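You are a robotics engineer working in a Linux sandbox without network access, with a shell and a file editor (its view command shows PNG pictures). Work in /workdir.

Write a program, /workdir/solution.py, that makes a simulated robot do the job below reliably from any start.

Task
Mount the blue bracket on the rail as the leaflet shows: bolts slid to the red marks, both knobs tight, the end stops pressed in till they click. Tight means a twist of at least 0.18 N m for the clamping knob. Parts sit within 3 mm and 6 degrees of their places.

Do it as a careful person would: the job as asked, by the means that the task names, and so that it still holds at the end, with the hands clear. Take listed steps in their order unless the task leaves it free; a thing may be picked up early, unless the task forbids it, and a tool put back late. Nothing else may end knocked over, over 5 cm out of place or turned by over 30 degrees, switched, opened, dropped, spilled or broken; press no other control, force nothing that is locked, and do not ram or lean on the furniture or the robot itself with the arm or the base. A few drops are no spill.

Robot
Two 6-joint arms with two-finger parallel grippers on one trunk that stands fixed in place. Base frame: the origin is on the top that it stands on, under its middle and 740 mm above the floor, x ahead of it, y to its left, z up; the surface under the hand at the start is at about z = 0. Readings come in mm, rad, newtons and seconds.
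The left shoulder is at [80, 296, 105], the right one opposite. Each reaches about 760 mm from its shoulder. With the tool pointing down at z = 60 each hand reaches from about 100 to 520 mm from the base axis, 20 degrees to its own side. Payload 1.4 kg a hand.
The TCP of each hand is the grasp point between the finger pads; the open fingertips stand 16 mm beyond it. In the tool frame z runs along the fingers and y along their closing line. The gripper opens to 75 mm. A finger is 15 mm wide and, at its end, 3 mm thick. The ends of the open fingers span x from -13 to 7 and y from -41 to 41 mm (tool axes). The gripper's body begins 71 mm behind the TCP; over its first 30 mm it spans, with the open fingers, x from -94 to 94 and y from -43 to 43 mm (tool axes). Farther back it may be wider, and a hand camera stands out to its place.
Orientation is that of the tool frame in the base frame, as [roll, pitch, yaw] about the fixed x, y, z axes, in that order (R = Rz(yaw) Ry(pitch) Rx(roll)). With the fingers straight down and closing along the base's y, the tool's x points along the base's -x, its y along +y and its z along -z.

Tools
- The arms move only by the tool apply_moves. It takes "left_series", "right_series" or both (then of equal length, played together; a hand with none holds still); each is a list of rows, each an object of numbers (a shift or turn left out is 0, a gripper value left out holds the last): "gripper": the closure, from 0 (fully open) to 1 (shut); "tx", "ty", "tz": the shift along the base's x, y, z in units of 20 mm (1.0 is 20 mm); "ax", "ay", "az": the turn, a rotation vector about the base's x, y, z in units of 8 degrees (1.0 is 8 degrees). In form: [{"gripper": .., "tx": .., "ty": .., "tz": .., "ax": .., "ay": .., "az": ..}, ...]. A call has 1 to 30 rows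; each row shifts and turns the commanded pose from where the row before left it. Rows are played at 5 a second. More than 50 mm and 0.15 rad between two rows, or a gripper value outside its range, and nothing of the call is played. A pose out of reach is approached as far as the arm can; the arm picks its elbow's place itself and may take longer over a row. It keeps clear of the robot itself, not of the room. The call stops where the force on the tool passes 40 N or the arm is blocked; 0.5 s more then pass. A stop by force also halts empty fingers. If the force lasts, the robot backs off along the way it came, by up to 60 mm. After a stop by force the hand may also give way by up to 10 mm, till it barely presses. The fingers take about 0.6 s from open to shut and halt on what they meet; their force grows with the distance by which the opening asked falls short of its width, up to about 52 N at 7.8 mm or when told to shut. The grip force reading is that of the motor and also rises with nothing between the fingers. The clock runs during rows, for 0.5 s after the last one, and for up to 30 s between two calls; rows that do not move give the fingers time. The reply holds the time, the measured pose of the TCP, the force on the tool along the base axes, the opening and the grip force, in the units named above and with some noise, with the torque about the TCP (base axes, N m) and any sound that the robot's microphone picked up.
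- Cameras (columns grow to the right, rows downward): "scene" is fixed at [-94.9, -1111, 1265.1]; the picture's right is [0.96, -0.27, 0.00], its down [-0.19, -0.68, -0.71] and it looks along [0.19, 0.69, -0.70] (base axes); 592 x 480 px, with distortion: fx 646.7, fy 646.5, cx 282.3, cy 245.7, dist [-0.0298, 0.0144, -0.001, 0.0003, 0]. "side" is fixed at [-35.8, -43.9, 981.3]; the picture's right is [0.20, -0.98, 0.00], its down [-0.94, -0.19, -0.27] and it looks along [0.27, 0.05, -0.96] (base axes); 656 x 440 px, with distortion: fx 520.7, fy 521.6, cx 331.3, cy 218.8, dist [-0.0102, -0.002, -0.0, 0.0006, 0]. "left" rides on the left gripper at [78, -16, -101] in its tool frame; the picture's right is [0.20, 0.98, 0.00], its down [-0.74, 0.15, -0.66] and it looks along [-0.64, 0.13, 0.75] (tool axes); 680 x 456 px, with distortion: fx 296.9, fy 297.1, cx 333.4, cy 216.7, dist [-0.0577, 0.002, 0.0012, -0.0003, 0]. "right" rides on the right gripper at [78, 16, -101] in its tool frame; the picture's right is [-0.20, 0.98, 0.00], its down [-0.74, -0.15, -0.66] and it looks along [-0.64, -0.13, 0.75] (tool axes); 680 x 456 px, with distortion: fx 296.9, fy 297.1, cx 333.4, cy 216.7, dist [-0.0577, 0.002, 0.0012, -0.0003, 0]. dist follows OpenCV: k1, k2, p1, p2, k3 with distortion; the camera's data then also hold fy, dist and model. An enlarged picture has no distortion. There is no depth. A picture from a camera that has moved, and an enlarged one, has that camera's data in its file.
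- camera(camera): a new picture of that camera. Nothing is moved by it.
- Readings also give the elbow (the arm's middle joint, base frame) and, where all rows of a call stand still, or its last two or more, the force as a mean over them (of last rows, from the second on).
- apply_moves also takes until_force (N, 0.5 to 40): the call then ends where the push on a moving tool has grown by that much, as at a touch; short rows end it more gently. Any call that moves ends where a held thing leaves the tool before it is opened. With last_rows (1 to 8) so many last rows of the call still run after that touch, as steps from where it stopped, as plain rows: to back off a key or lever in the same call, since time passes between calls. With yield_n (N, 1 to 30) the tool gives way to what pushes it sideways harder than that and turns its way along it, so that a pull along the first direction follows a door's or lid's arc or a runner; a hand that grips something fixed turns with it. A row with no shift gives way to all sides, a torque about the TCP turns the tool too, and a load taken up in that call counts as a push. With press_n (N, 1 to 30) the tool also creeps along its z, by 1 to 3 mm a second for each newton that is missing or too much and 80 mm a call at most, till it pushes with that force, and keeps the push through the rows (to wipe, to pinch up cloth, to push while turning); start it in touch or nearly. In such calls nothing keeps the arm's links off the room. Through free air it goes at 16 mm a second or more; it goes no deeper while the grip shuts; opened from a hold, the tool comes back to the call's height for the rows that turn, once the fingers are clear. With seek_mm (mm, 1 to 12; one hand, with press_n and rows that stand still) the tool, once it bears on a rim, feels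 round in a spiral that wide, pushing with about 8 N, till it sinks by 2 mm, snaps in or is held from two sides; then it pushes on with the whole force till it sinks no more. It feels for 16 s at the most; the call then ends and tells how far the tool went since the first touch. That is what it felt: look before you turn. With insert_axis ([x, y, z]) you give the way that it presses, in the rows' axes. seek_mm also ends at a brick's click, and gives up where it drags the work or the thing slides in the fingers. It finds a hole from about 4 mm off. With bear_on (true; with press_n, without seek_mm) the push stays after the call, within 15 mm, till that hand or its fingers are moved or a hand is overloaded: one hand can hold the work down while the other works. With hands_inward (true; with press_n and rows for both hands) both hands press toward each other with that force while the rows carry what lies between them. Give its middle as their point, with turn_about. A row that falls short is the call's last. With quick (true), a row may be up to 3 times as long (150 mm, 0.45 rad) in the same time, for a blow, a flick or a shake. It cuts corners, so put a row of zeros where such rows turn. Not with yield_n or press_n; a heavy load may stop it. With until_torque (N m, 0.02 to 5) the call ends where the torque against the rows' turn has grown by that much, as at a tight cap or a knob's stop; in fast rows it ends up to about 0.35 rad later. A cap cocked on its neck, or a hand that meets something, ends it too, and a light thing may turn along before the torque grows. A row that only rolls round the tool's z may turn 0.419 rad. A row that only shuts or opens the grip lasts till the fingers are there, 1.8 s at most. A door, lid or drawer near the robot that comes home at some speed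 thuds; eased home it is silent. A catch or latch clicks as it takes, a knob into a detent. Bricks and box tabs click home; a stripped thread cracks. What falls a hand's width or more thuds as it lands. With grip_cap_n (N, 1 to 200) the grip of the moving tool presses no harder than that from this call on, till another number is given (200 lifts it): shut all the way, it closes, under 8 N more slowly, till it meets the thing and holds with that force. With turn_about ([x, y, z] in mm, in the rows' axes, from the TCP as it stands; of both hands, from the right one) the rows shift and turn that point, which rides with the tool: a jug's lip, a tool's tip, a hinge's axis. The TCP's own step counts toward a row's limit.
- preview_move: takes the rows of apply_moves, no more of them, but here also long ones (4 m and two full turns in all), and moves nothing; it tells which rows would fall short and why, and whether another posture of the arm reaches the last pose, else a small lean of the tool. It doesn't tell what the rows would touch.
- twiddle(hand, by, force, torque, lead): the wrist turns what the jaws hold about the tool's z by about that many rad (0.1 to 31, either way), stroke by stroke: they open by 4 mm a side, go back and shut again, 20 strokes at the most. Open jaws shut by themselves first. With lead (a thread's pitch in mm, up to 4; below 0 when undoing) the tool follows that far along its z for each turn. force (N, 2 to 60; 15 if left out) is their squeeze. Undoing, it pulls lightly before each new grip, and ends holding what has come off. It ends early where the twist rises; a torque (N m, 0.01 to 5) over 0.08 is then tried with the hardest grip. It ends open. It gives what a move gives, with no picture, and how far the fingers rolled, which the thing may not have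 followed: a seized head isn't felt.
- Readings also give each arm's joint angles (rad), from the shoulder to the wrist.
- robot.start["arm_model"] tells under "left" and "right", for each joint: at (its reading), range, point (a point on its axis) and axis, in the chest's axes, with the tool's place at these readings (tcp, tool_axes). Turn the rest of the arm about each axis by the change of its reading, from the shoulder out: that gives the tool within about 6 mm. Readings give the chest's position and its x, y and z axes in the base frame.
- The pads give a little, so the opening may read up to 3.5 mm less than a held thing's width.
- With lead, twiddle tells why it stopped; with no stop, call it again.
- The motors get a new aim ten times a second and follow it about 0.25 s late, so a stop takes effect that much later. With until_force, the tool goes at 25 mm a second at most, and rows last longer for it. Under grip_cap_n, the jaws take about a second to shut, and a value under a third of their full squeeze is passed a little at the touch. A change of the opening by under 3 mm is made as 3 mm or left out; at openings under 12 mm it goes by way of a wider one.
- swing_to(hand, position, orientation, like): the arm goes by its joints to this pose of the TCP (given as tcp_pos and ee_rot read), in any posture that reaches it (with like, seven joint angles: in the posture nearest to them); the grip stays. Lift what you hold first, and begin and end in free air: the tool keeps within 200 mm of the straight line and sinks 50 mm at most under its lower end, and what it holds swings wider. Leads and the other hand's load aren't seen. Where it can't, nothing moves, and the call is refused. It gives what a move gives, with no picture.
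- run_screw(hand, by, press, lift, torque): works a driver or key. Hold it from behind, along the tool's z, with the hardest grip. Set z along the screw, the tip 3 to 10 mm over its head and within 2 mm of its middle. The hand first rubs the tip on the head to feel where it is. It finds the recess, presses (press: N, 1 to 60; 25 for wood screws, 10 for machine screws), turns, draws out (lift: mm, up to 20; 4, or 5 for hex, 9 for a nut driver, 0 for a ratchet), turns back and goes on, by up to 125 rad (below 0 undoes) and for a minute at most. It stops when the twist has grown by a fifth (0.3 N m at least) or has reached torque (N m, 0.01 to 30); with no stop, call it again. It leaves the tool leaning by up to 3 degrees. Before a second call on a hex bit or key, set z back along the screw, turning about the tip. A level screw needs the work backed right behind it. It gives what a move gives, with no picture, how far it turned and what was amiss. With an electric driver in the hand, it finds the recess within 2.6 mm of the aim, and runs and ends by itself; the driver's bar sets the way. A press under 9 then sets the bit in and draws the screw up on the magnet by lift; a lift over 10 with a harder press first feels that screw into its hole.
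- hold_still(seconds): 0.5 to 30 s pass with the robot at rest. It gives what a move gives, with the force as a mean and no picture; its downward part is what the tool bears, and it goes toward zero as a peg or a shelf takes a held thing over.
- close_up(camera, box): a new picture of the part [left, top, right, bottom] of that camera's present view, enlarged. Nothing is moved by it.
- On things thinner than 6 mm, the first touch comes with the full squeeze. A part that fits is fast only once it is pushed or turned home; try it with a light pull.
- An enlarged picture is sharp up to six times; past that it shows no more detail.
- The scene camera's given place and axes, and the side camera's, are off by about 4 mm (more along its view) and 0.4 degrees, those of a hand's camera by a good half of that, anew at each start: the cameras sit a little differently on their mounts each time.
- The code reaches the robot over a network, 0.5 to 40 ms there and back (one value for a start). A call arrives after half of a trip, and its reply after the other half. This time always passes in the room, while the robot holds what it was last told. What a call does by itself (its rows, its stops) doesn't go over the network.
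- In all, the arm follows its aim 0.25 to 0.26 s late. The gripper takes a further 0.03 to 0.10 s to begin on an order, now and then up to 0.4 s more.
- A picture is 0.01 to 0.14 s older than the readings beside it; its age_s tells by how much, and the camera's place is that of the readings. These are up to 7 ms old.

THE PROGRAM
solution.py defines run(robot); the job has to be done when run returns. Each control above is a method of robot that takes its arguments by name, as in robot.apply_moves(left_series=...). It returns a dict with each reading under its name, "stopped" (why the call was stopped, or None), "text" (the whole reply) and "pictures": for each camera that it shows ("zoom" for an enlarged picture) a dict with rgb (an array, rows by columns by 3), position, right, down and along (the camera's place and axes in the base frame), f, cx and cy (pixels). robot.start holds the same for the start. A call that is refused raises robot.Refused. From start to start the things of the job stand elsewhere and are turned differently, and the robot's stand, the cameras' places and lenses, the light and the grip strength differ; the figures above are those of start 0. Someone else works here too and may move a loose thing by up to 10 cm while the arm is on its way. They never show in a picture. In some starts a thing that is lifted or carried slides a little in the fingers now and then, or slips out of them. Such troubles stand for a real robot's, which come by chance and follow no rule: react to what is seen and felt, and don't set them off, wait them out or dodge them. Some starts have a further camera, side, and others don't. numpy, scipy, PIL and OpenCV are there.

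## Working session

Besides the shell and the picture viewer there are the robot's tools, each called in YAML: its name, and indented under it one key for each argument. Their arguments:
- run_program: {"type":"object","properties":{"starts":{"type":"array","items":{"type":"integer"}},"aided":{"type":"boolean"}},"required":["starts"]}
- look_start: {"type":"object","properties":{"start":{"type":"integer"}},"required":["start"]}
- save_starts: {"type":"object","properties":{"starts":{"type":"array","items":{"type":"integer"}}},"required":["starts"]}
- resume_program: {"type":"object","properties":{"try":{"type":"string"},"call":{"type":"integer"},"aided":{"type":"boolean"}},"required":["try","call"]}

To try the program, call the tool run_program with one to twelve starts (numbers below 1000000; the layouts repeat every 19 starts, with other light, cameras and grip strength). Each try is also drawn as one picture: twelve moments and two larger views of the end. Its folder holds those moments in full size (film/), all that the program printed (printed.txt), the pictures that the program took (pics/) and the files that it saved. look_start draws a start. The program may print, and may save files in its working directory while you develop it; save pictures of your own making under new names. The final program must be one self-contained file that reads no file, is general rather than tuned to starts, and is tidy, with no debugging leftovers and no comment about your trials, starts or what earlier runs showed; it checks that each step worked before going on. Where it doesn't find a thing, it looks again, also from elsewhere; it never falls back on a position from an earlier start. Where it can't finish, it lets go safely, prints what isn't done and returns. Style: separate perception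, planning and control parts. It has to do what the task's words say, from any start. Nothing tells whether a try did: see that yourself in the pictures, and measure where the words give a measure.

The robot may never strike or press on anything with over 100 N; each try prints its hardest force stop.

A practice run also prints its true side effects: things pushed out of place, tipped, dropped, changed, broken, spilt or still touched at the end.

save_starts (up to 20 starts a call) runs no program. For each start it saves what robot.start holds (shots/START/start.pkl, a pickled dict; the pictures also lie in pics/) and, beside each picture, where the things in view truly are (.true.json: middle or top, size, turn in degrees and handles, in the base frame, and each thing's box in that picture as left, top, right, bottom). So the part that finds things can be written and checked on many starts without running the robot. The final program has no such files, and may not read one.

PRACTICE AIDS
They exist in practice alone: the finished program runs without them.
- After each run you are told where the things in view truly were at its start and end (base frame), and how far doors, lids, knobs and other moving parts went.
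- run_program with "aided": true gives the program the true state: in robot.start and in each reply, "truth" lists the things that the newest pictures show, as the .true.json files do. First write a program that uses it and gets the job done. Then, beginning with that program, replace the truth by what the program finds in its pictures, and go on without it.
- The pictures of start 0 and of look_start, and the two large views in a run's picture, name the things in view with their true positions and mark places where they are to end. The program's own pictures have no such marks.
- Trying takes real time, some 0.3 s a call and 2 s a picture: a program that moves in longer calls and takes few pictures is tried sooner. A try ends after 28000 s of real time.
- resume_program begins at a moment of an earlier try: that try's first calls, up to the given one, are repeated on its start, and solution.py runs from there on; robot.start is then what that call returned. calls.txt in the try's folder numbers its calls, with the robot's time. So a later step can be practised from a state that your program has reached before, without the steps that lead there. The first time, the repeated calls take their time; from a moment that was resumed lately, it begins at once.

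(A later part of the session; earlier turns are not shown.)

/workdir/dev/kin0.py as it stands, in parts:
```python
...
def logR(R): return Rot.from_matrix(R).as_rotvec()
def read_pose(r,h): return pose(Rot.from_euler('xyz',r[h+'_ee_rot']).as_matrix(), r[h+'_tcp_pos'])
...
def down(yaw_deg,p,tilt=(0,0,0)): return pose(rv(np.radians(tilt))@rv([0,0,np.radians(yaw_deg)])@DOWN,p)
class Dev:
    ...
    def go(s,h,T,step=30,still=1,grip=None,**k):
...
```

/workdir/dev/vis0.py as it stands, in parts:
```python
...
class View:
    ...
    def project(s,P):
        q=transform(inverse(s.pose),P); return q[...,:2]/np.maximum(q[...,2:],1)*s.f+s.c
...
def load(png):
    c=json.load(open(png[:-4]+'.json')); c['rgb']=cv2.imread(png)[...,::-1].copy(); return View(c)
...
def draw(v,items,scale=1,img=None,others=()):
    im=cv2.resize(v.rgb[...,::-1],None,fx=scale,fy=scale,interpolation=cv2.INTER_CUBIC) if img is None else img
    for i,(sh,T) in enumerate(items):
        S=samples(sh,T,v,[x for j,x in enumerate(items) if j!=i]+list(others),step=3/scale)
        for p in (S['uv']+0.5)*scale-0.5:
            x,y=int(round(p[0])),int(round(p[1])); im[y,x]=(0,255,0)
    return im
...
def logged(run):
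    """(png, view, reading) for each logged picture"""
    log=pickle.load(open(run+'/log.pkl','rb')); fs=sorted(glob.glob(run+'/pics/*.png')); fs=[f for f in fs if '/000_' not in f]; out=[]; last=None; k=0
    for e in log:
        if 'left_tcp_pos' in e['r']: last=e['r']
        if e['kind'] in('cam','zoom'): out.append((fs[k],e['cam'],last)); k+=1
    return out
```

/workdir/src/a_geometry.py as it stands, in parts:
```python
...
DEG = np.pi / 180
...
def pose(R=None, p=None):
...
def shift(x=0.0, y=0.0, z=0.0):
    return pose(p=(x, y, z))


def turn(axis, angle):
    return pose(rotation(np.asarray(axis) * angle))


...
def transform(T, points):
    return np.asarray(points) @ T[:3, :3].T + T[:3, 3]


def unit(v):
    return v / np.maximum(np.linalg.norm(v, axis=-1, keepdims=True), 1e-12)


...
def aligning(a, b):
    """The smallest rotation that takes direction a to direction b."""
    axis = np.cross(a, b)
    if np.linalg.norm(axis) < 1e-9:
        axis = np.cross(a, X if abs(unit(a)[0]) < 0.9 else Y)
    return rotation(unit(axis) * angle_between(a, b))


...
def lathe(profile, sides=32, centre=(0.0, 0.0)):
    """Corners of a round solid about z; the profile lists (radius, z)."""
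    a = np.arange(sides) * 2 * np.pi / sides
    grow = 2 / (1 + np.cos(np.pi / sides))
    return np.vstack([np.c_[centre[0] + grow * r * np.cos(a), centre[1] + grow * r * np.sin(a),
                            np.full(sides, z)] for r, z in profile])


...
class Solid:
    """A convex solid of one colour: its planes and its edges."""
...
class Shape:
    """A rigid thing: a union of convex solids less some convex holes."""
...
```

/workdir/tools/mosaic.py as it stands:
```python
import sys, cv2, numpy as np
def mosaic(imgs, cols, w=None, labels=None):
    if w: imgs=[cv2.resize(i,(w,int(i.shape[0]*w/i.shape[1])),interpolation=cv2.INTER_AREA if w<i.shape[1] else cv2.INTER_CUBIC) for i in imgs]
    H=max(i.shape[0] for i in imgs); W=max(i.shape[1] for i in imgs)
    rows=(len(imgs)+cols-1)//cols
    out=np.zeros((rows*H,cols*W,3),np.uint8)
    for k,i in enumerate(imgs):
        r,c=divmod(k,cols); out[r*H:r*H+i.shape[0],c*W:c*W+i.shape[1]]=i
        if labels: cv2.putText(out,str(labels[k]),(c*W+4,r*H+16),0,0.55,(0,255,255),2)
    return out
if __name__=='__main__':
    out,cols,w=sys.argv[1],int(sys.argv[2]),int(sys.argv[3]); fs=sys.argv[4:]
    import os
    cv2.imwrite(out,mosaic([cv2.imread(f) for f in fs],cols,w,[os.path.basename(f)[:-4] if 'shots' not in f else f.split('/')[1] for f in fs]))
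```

View /workdir/view/m.png

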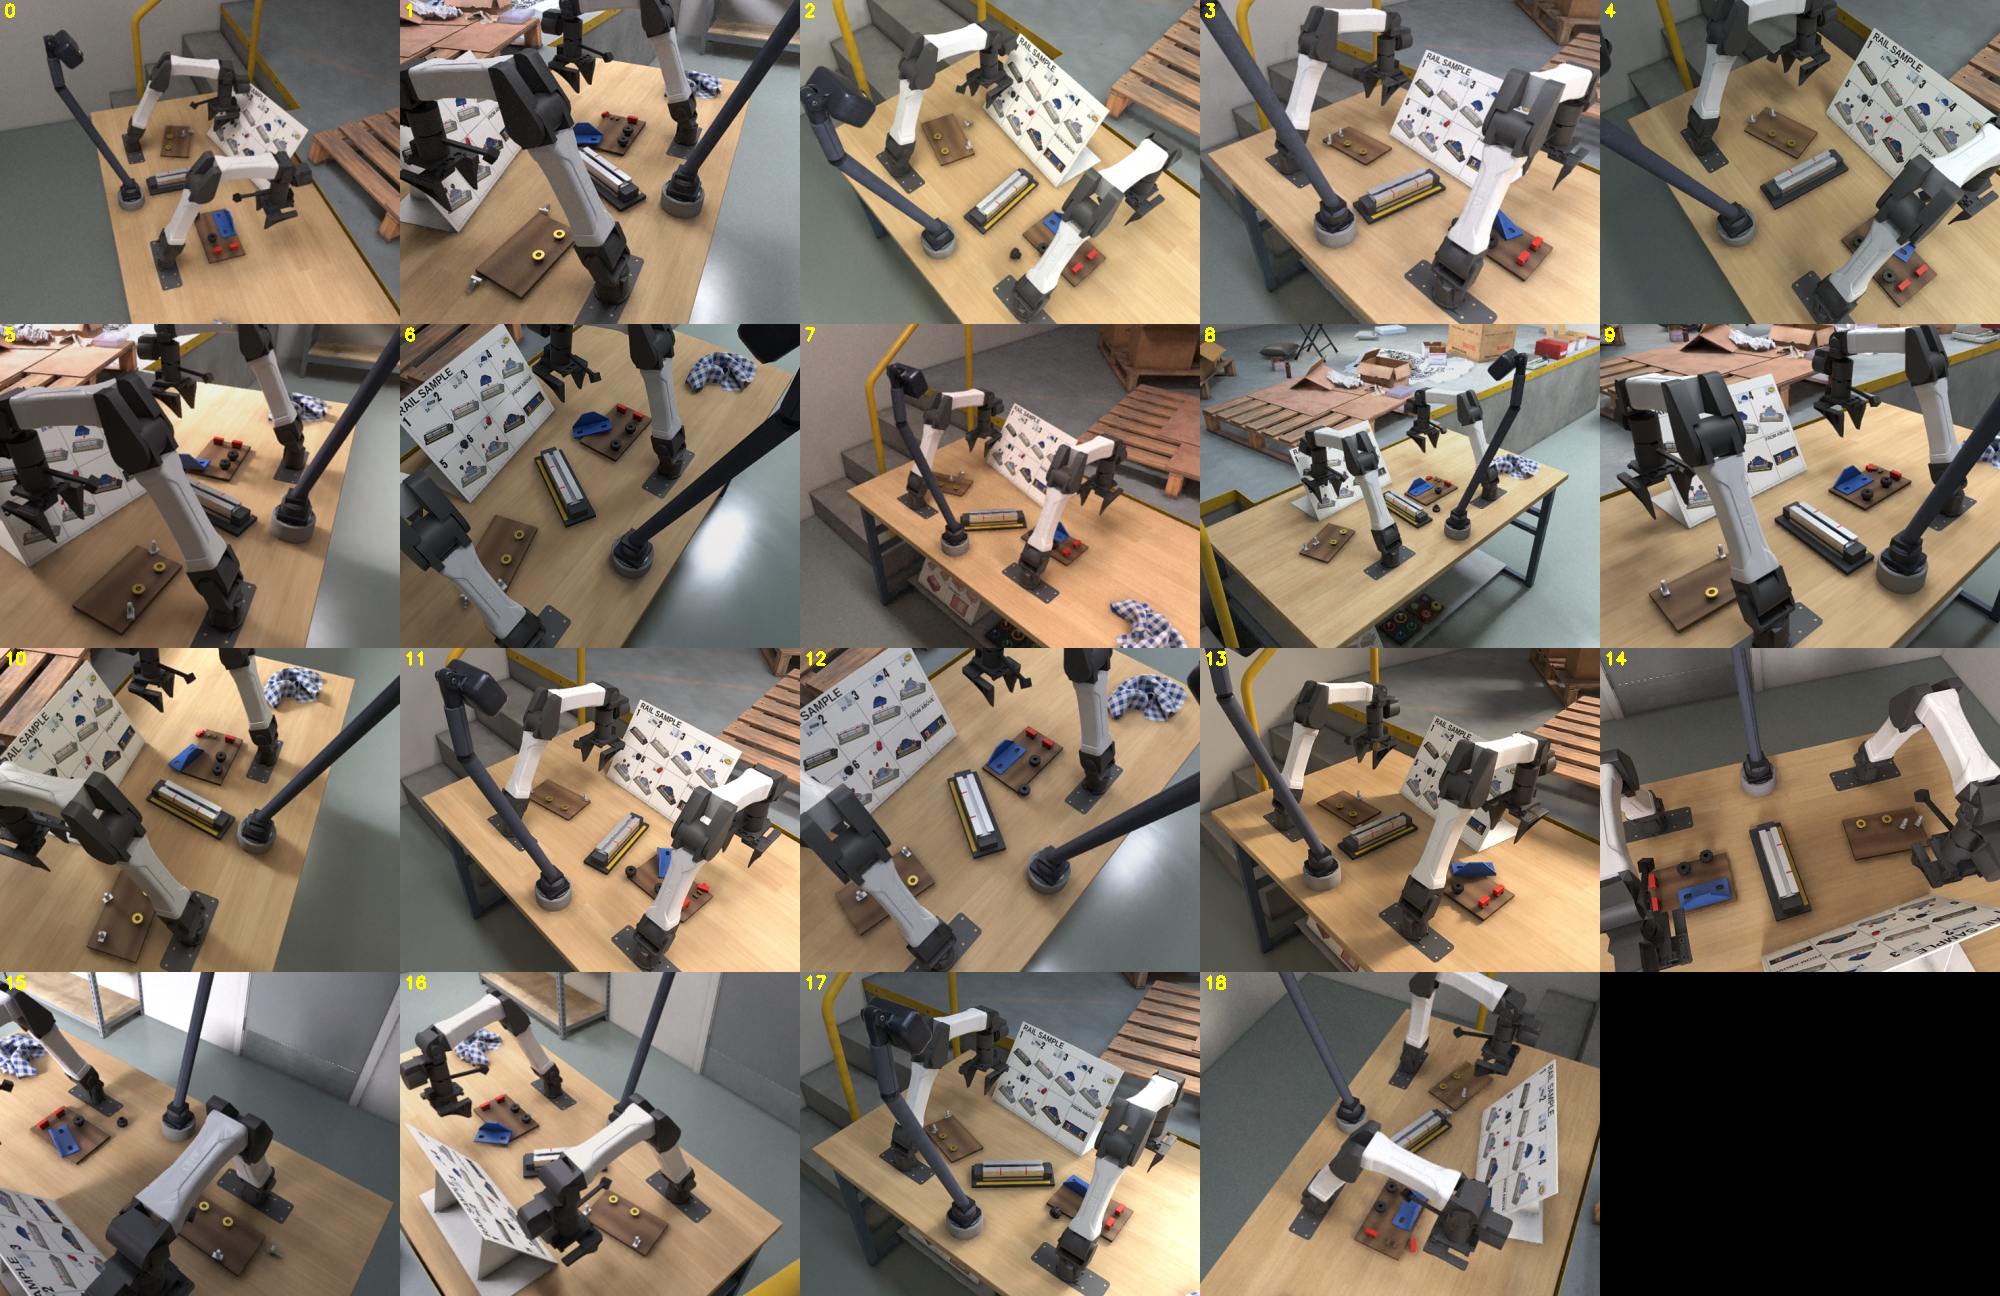

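```bash
cd /workdir && python tools/mosaic.py view/m.png 6 330 $(for i in 0 1 3 5 6 8 10 12 13 15 17 18; do echo shots/$i/pics/000_left.png shots/$i/pics/000_right.png; done); cat > dev/truth.py <<'E'
import json,glob,numpy as np
def truth(i):
    seen={}
    for f in glob.glob(f'/workdir/shots/{i}/pics/*.true.json'):
        d=json.load(open(f)); d=d['things'] if isinstance(d,dict) and 'things' in d else d
        for t in d: seen[(t['name'],tuple(t.get('centre',t.get('top',[]))))]=t
    return list(seen.values())
E
python - <<'E'
import sys,pickle; sys.path.insert(0,'dev')
from truth import *
for i in range(8,19):
    o=[t for t in truth(i) if t['name'] not in('angle bracket','short slot bolt','gold washer','clamping knob','end stop')]
    print(i,' | '.join('%s %s %s'%(t['name'][:9],[int(x) for x in t.get('centre',t.get('top',[0,0]))[:2]],t.get('yaw')) for t in sorted(o,key=lambda t:t['name'])))
for i in range(19):
    s=pickle.load(open(f'shots/{i}/start.pkl','rb')); print(i,s['left_tcp_pos'],s['right_tcp_pos'],s['chest position'],s['arm_model']['left']['point'][0], [(k,p['rgb'].shape[:2],round(p['f'])) for k,p in s['pictures'].items() if k=='left'])
print(s['arm_model']['left'])
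E
```

```text
8 blue clot [135, -582] None | bracket b [263, -157] -91.0 | rail leaf [531, 122] -88.0 | short bol [295, 390] -70.0 | slotted r [242, 42] 176.0
9 bracket b [265, -240] -90.0 | rail leaf [544, 32] -87.0 | short bol [237, 313] -92.0 | slotted r [197, 31] -4.0
10 bracket b [215, -240] -90.0 | rail leaf [527, -2] -86.0 | short bol [213, 321] -83.0 | slotted r [200, -19] 170.0
11 blue clot [135, -632] None | bracket b [265, -190] -90.0 | rail leaf [576, 96] -91.0 | short bol [263, 320] -79.0 | slotted r [273, 28] 14.0
12 bracket b [265, -240] -90.0 | rail leaf [554, 33] -87.0 | short bol [262, 279] -100.0 | slotted r [245, -14] 149.0
13 bracket b [265, -290] -90.0 | rail leaf [532, -20] -99.0 | short bol [269, 238] -87.0 | slotted r [236, 40] -4.0
14 bracket b [265, -240] -90.0 | rail leaf [554, 100] -87.0 | short bol [261, 272] -95.0 | slotted r [279, -21] -179.0
15 bracket b [215, -240] -90.0 | rail leaf [513, 101] -97.0 | short bol [210, 285] -90.0 | slotted r [196, 116] -4.0
16 bracket b [265, -290] -90.0 | rail leaf [542, 43] -92.0 | short bol [238, 271] -76.0 | slotted r [237, 2] -33.0
17 bracket b [265, -240] -90.0 | rail leaf [555, 80] -99.0 | short bol [237, 267] -107.0 | slotted r [225, 5] -50.0
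18 bracket b [265, -240] -90.0 | rail leaf [505, 44] -75.0 | short bol [255, 299] -109.0 | slotted r [204, 24] 67.0
0 [387.2, 220.0, 129.5] [395.6, -293.9, 127.7] [0.0, 0.1, 105.2] [60.0, 300.0, -40.9] [('left', (456, 680), 297)]
1 [398.1, 294.0, 117.6] [398.6, -295.0, 125.6] [0.1, -0.1, 105.1] [60.0, 300.0, -40.9] [('left', (456, 680), 297)]
2 [396.7, 294.4, 110.7] [397.9, -294.3, 123.9] [0.2, 0.0, 105.1] [60.0, 300.0, -40.9] [('left', (456, 680), 297)]
3 [398.1, 294.2, 121.5] [397.5, -294.6, 125.0] [-0.1, -0.0, 105.0] [60.0, 300.0, -40.9] [('left', (456, 680), 297)]
4 [397.4, 294.0, 116.9] [398.6, -294.4, 124.7] [-0.1, -0.1, 105.0] [60.0, 300.0, -40.9] [('left', (456, 680), 297)]
5 [398.4, 293.4, 109.6] [397.6, -294.7, 125.0] [-0.2, 0.0, 105.0] [60.0, 300.0, -40.9] [('left', (456, 680), 297)]
6 [398.0, 294.4, 123.5] [398.5, -294.6, 128.5] [-0.1, -0.0, 105.0] [60.0, 300.0, -40.9] [('left', (456, 680), 297)]
7 [397.6, 294.0, 117.5] [398.4, -294.0, 124.9] [-0.1, 0.1, 105.0] [60.0, 300.0, -40.9] [('left', (456, 680), 297)]
8 [397.8, 293.9, 117.8] [398.3, -293.9, 124.7] [-0.0, -0.1, 104.9] [60.0, 300.0, -40.9] [('left', (456, 680), 297)]
9 [397.3, 294.4, 117.2] [398.1, -294.9, 124.6] [-0.0, 0.1, 105.0] [60.0, 300.0, -40.9] [('left', (456, 680), 297)]
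10 [398.3, 293.5, 119.3] [398.1, -294.3, 124.9] [0.0, 0.0, 104.9] [60.0, 300.0, -40.9] [('left', (456, 680), 297)]
11 [399.1, 293.8, 113.5] [399.2, -294.3, 127.3] [0.0, -0.1, 105.1] [60.0, 300.0, -40.9] [('left', (456, 680), 297)]
12 [397.8, 293.5, 126.7] [395.4, -294.9, 128.3] [0.1, -0.1, 105.0] [60.0, 300.0, -40.9] [('left', (456, 680), 297)]
13 [398.2, 293.8, 117.3] [397.9, -294.4, 124.9] [-0.1, 0.1, 105.0] [60.0, 300.0, -40.9] [('left', (456, 680), 297)]
14 [396.8, 294.1, 117.1] [397.7, -294.0, 124.7] [0.1, 0.1, 104.9] [60.0, 300.0, -40.9] [('left', (456, 680), 297)]
15 [397.9, 293.7, 118.2] [398.2, -294.3, 125.1] [0.0, -0.1, 105.1] [60.0, 300.0, -40.9] [('left', (456, 680), 297)]
16 [397.0, 293.9, 117.5] [397.8, -294.3, 125.1] [0.0, 0.1, 105.0] [60.0, 300.0, -40.9] [('left', (456, 680), 297)]
17 [398.0, 294.0, 111.8] [397.6, -294.2, 125.2] [0.0, 0.2, 104.9] [60.0, 300.0, -40.9] [('left', (456, 680), 297)]
18 [306.6, 295.2, 126.8] [398.1, -295.0, 125.1] [0.1, -0.2, 105.1] [60.0, 300.0, -40.9] [('left', (456, 680), 297)]
{'at': [0.01012, 0.06912, 0.0, 1.74655, 1.32505, 1.5598, 0.01344], 'range': [[-2.58309, 3.01942], [-1.53589, 2.05949], [0.0, 0.0], [0.03491, 3.05433], [-1.53589, 1.53589], [0.03491, 3.10669], [-2.05949, 2.05949]], 'point': [[60.0, 300.0, -40.9], [80.0, 299.8, 0.0], [80.0, 299.8, 0.0], [98.2, 299.6, 263.4], [350.5, 297.0, 262.2], [390.0, 296.6, 188.2], [350.5, 296.7, 152.9]], 'axis': [[0.0, 0.0, -1.0], [0.0102, 0.9999, 0.0], [0.0, 0.0, 0.0], [0.0102, 0.9999, 0.0], [0.0102, 0.9999, 0.0], [1.0, -0.0102, 0.0008], [-0.0007, 0.0111, 0.9999]], 'slides': [False, False, False, False, False, False, False], 'tcp': [306.6, 295.1, 21.9], 'tool_axes': [[-1.0, -0.0033, -0.0006], [-0.0033, 0.9999, -0.0111], [0.0007, -0.0111, -0.9999]]}
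```

View /workdir/view/m.png

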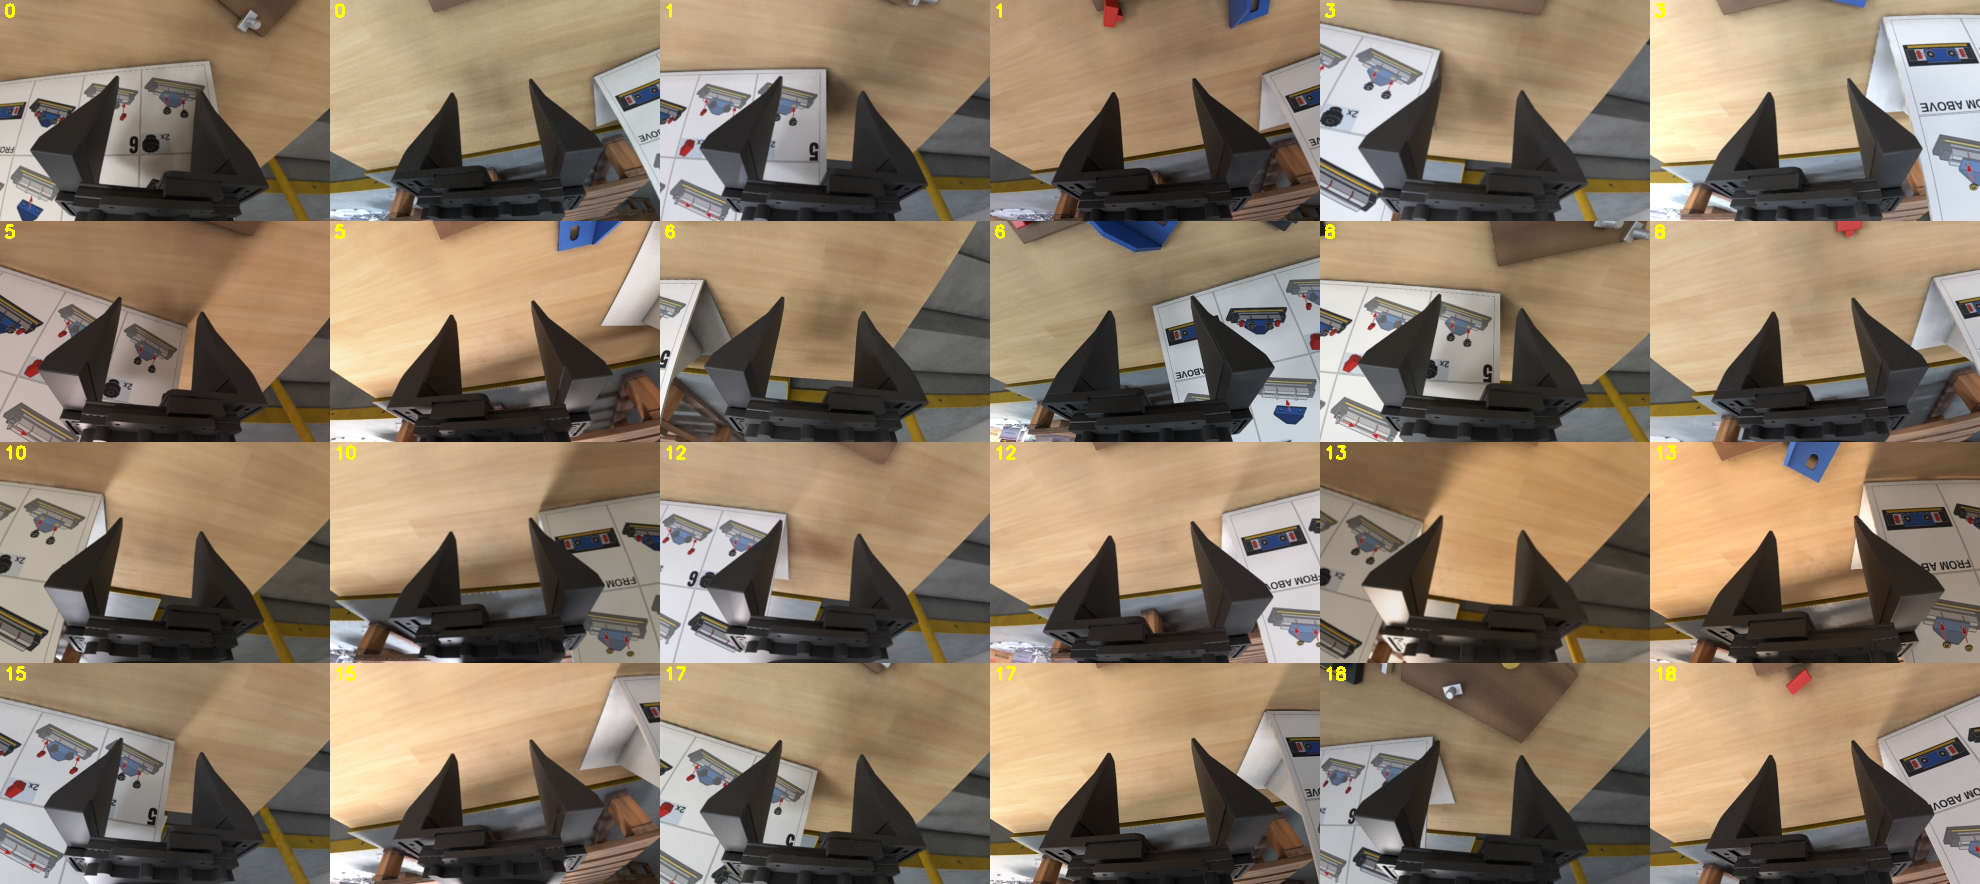

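```bash
cd /workdir && cat > dev/t9.py <<'E'
import sys; sys.path.insert(0,'/workdir/dev')
from vis0 import *
sys.path.insert(0,'/workdir/tools')
L=logged('runs/009_start0'); print([(f.split('/')[-1],c) for f,c,r in L])
L=logged('runs/008_start0'); print([(f.split('/')[-1],c) for f,c,r in L])
E
python dev/t9.py; python tools/mosaic.py view/m.png 6 300 $(ls runs/009_start0/pics/*.png runs/008_start0/pics/*.png | grep -v /000_)
```

```text
[('005_zoom.png', 'side'), ('006_zoom.png', 'side'), ('008_zoom.png', 'side'), ('010_zoom.png', 'side'), ('011_zoom.png', 'side'), ('014_zoom.png', 'side'), ('016_zoom.png', 'side')]
[('003_right.png', 'right'), ('004_zoom.png', 'right'), ('006_right.png', 'right'), ('007_zoom.png', 'right'), ('010_right.png', 'right'), ('011_zoom.png', 'right'), ('013_right.png', 'right'), ('014_zoom.png', 'right'), ('023_left.png', 'left'), ('024_zoom.png', 'left'), ('026_left.png', 'left'), ('027_zoom.png', 'left'), ('030_left.png', 'left'), ('031_zoom.png', 'left'), ('032_zoom.png', 'scene')]
```

View /workdir/view/m.png

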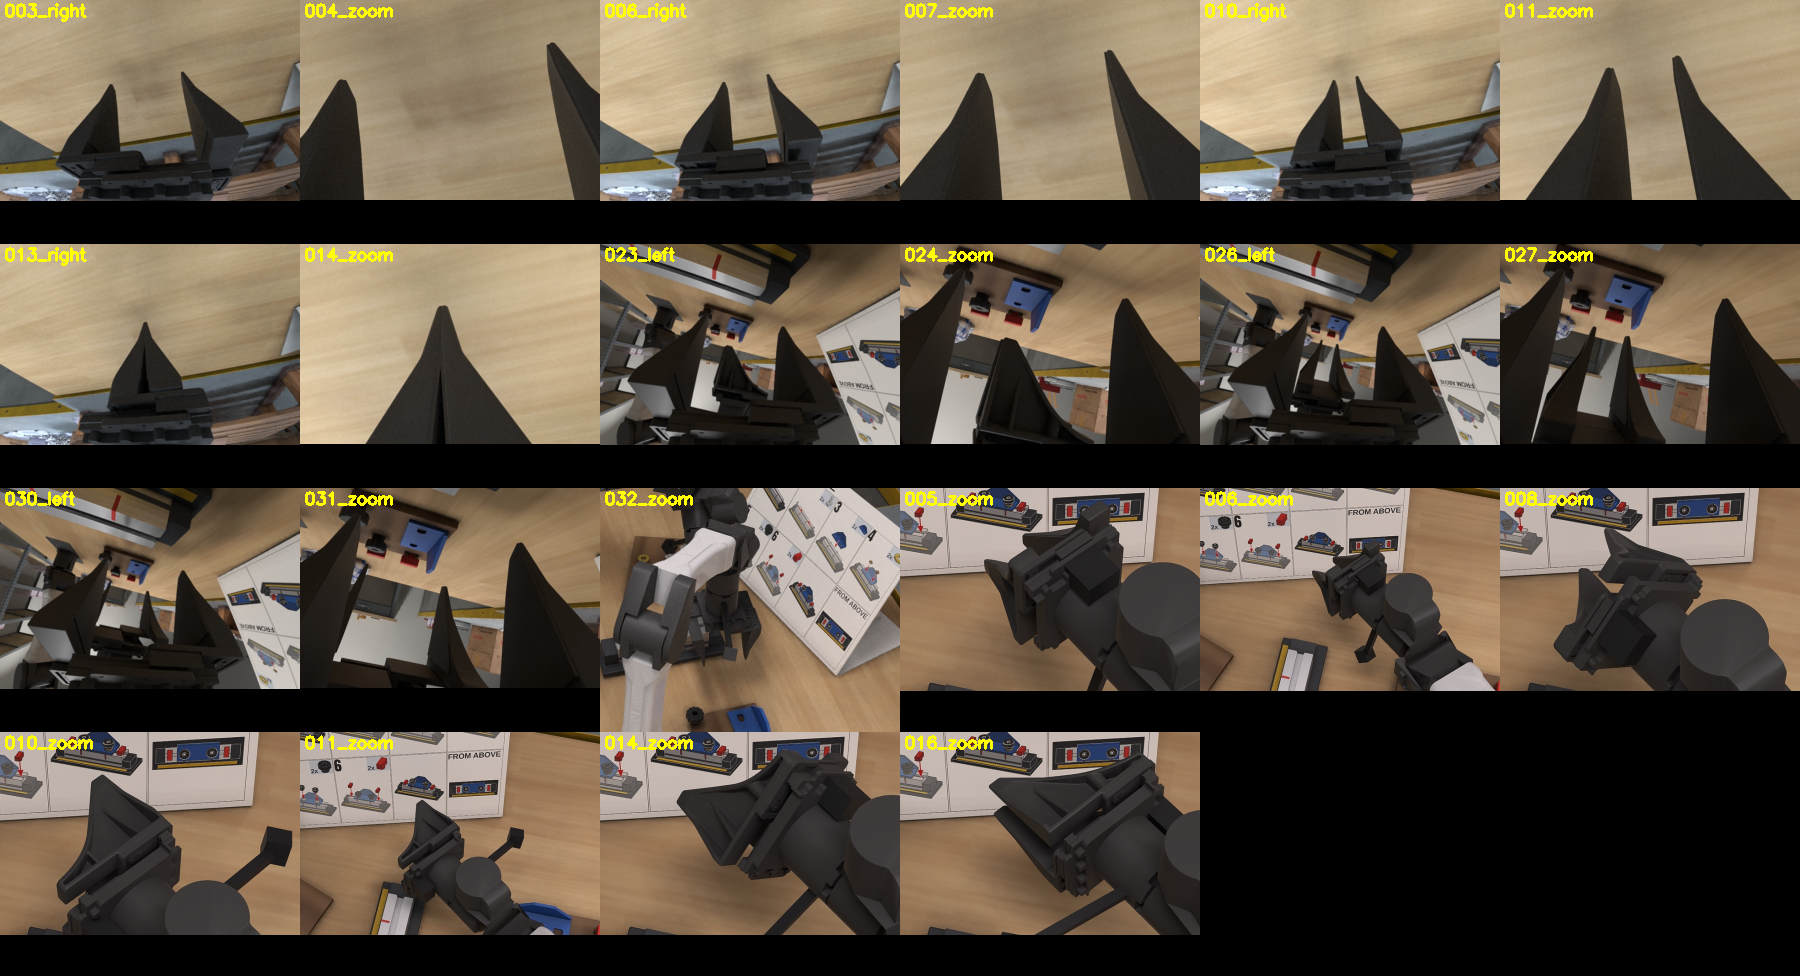

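```bash
cd /workdir && cat > dev/t9.py <<'E'
import sys; sys.path.insert(0,'/workdir/dev')
from vis0 import *
L=logged('runs/009_start0'); ims=[]
for k in (1,4):
    f,c,r=L[k]; v=load(f); T=read_pose(r,'right'); im=cv2.resize(np.clip(v.rgb[...,::-1]*1.8,0,255).astype(np.uint8),None,fx=1.5,fy=1.5)
    print(np.round(T,2))
    for x in range(-100,161,20):
        for z in range(0,-201,-20):
            p=v.project(transform(T,[x,0,z]))*1.5; cv2.circle(im,tuple(int(a) for a in p),2,(0,255,0) if x and z%100 else (0,0,255),-1)
            if z==0 and x%40==0: cv2.putText(im,str(x),tuple(int(a) for a in p),0,.4,(255,0,0))
    p=v.project(transform(T,[78,16,-101]))*1.5; cv2.circle(im,tuple(int(a) for a in p),5,(255,255,0),1)
    ims.append(im)
cv2.imwrite('view/m.png',np.hstack(ims))
E
python dev/t9.py
```

```text
[[ -0.15  -0.75   0.64 382.5 ]
 [ -0.16   0.66   0.73  13.7 ]
 [ -0.98   0.01  -0.22 193.1 ]
 [  0.     0.     0.     1.  ]]
[[  0.77  -0.15   0.63 381.4 ]
 [ -0.64  -0.15   0.75  19.7 ]
 [ -0.02  -0.98  -0.21 195.7 ]
 [  0.     0.     0.     1.  ]]
```

View /workdir/view/m.png

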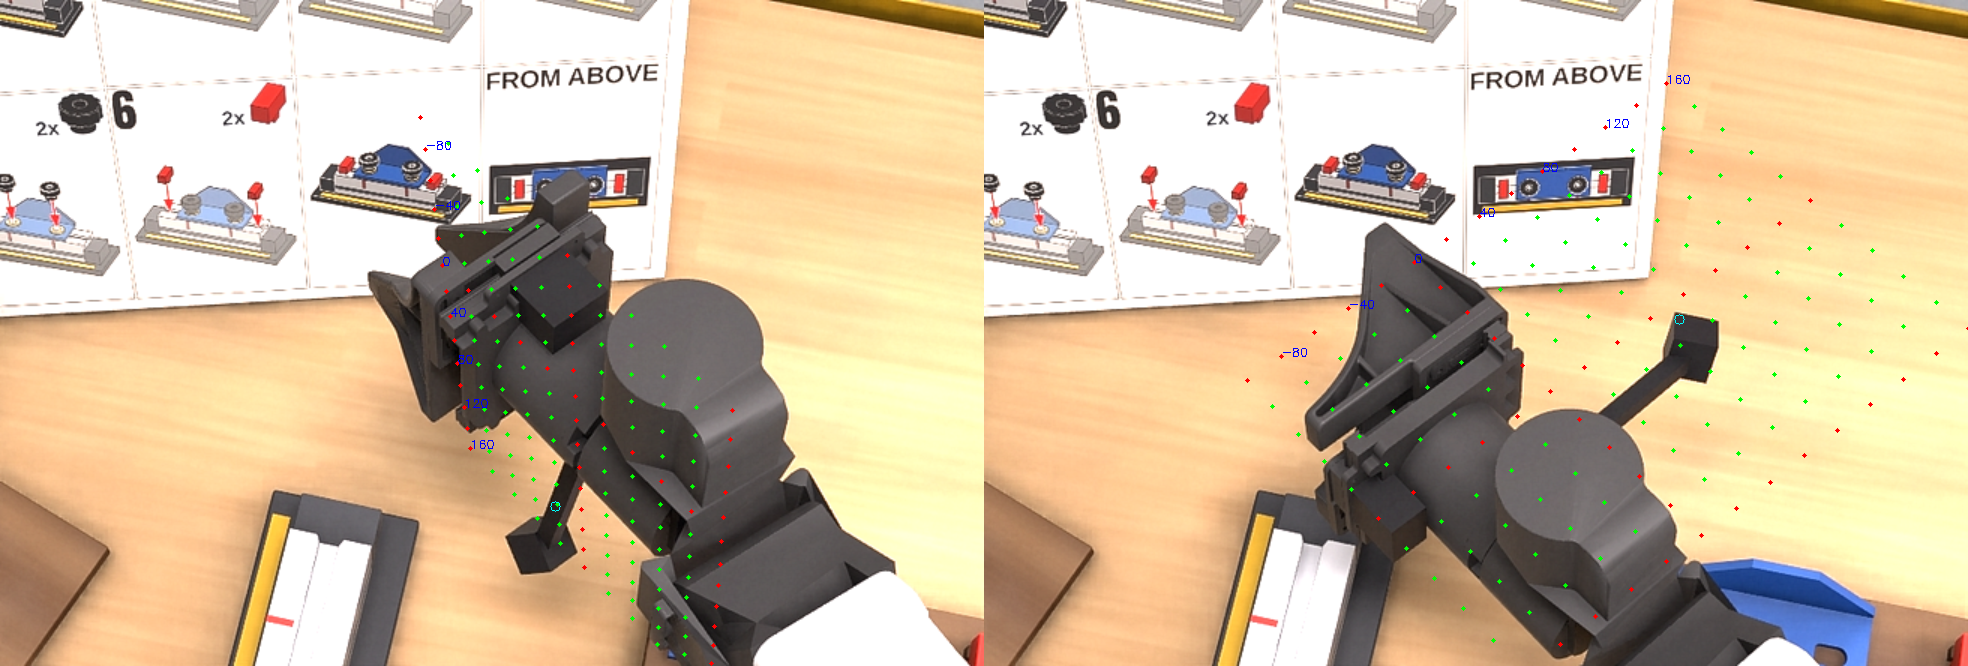

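```bash
cd /workdir
cat > solution.py <<'E'
import sys,pickle; sys.path.insert(0,'/workdir/dev')
from kin0 import *
def run(robot):
    d=Dev(robot); out=[]
    d.go('right',down(-60,[200,-450,130])); d.go('left',down(-45,[280,100,130]))
    C=d.cmd['left']
    def row(A,B): return dict(zip(('tx','ty','tz','ax','ay','az'),map(float,np.r_[(B[:3,3]-A[:3,3])/20,np.degrees(logR(B[:3,:3]@A[:3,:3].T))/8])))
    for z in (20,75):
      for y in (-80,-30,20,70):
        for yaw in (-180,-150,-120,-90,-60,-30,0,30):
            P=[C,down(-45+(yaw+45)/2,[240,y,z])]+[down(yaw,[x,y,z]) for x in np.arange(200,30,-6)]
            r=robot.preview_move(left_series=[row(a,b) for a,b in zip(P,P[1:])]); out.append((z,y,yaw,r['text']))
    pickle.dump(out,open('prev.pkl','wb')); print(r.keys()); print(out[5]); print(out[-3])
E
```

```text
(no output)
```

run_program:
  starts: [0]

```text
start 0: the program ran to its end; ended at 6 s after 66 calls; force stops 0; side effects: none; picture: runs/012_start0/film.png
truly, at the start (base frame, mm): slotted rail middle [198.0, 47.0, 27.0], turned 179.0 degrees; angle bracket middle [297.0, -205.0, 35.0], turned -90.0 degrees; short slot bolt middle [326.0, 322.0, 28.0], turned 74.0 degrees; gold washer middle [226.0, 305.0, 23.0], turned -111.0 degrees; short slot bolt middle [286.0, 302.0, 28.0], turned -78.0 degrees; gold washer middle [201.0, 239.0, 23.0], turned -111.0 degrees; clamping knob middle [209.0, -149.0, 24.0], turned -54.0 degrees; end stop middle [237.0, -315.0, 24.0], turned -90.0 degrees; clamping knob middle [236.0, -262.0, 24.0], turned 109.0 degrees; end stop middle [297.0, -315.0, 24.0], turned -90.0 degrees; rail leaflet middle [540.0, 120.0, 133.0], turned -74.0 degrees; bracket board middle [265.0, -240.0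, 10.0], turned -90.0 degrees; short bolt board middle [250.0, 285.0, 12.0], turned -111.0 degrees
truly, at the end (base frame, mm): slotted rail middle [198.0, 47.0, 27.0], turned 179.0 degrees; angle bracket middle [297.0, -205.0, 35.0], turned -90.0 degrees; short slot bolt middle [326.0, 322.0, 28.0], turned 74.0 degrees; gold washer middle [226.0, 305.0, 23.0], turned -111.0 degrees; short slot bolt middle [286.0, 302.0, 28.0], turned -78.0 degrees; gold washer middle [201.0, 239.0, 23.0], turned -111.0 degrees; clamping knob middle [209.0, -149.0, 24.0], turned -54.0 degrees; end stop middle [237.0, -315.0, 24.0], turned -90.0 degrees; clamping knob middle [236.0, -262.0, 24.0], turned 109.0 degrees; end stop middle [297.0, -315.0, 24.0], turned -90.0 degrees; short bolt board middle [250.0, 285.0, 12.0], turned -111.0 degrees; blue cloth middle [135.0, -682.0, 20.0], its own corners [[141.0, -562.0, 1.0], [179.0, -674.0, 3.0], [58.0, -740.0, 1.0], [79.0, -615.0, 1.0]], 29% lying open; rail leaflet middle [540.0, 120.0, 133.0], turned -74.0 degrees; bracket board middle [265.0, -240.0, 10.0], turned -90.0 degrees
dict_keys(['stopped', 'text', 'left hand would fall short', 'pictures'])
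(20, -80, -30, 'every row is in reach')
(75, 70, -30, "left hand would fall short: row 29, 30 (row 29: the arm would meet the robot's body; short by 3.0 mm and 0.0 rad; no clear posture reaches the last pose from here; it does with the tool turned by [-0.07, 0.244, 0.0] rad about the base axes)")
```

```bash
cd /workdir && python - <<'E'
import pickle,re,numpy as np
out=pickle.load(open('runs/012_start0/prev.pkl','rb')); xs=np.arange(200,30,-6); T={}
for z,y,yaw,t in out:
    m=re.search(r'\(row (\d+): ([^;]*);',t)
    T.setdefault((z,y),[]).append('%4s %-7s'%((xs[int(m[1])-2] if int(m[1])>1 else 'r1',m[2].replace("the arm would meet the robot's ",'').replace(' at its end','')[:7]) if m else ('-','')))
print('        ',''.join('%4d         '%a for a in (-180,-150,-120,-90,-60,-30,0,30)))
for k,v in T.items(): print('%3d %4d'%k,' '.join(v))
print(set(re.search(r'\(row (\d+): ([^;]*);',t)[2] for *_,t in out if 'row ' in t and '(' in t))
E
```

```text
         -180         -150         -120          -90          -60          -30            0           30         
 20  -80  116 body      68 body      56 body      38 body      74 body       -           44 body      62 body   
 20  -30  122 body     134 body      98 body      92 body      62 body      98 body      56 body      80 body   
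 20   20  116 body     134 body     116 body      98 body      98 body      74 body     104 body      50 body   
 20   70  122 body      98 body     122 body      92 body      74 body      68 body      50 body      86 body   
 75  -80   86 body       -            -            -           50 body       -            -            -        
 75  -30   92 body      98 body      68 body      68 body       -           80 body      32 body      56 body   
 75   20   92 body     104 body      92 body      74 body      74 body      50 body      86 body      32 body   
 75   70   92 body      68 body      86 body      68 body      50 body      38 body       -           62 body   
{"the arm would meet the robot's body"}
```

```bash
cd /workdir && cat > dev/t9.py <<'E'
import sys; sys.path.insert(0,'/workdir/dev'); sys.path.insert(0,'/workdir/tools')
from vis0 import *
from truth import truth
from mosaic import mosaic
def rod(a,b,r):
    a,b=np.array(a,float),np.array(b,float); return transform(pose(aligning(Z,unit(b-a)),a),lathe([(r,0),(r,np.linalg.norm(b-a))],16))
post=Shape([Solid(lathe([(45,0),(45,35)]),1),Solid(rod((0,0,35),(0,0,75),30),1),Solid(rod((0,0,60),(-150,0,520),20),1)])
ims=[]
for i in (2,6,10,14,16,17):
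    v=load(f'shots/{i}/pics/000_scene.png'); t=[t for t in truth(i) if t['name']=='rail leaflet'][0]
    leaf=Shape([Solid([(x,y,z) for x in(-210,210) for y,z in((-96,0),(-93,0),(92,265),(95,263))],2)])
    im=draw(v,[(post,np.eye(4)),(leaf,shift(*t['centre'][:2])@turn(Z,t['yaw']*DEG))],1.1); ims.append(im)
cv2.imwrite('view/m.png',np.vstack([np.hstack(ims[:3]),np.hstack(ims[3:])]))
E
python dev/t9.py
```

```text
(no output)
```

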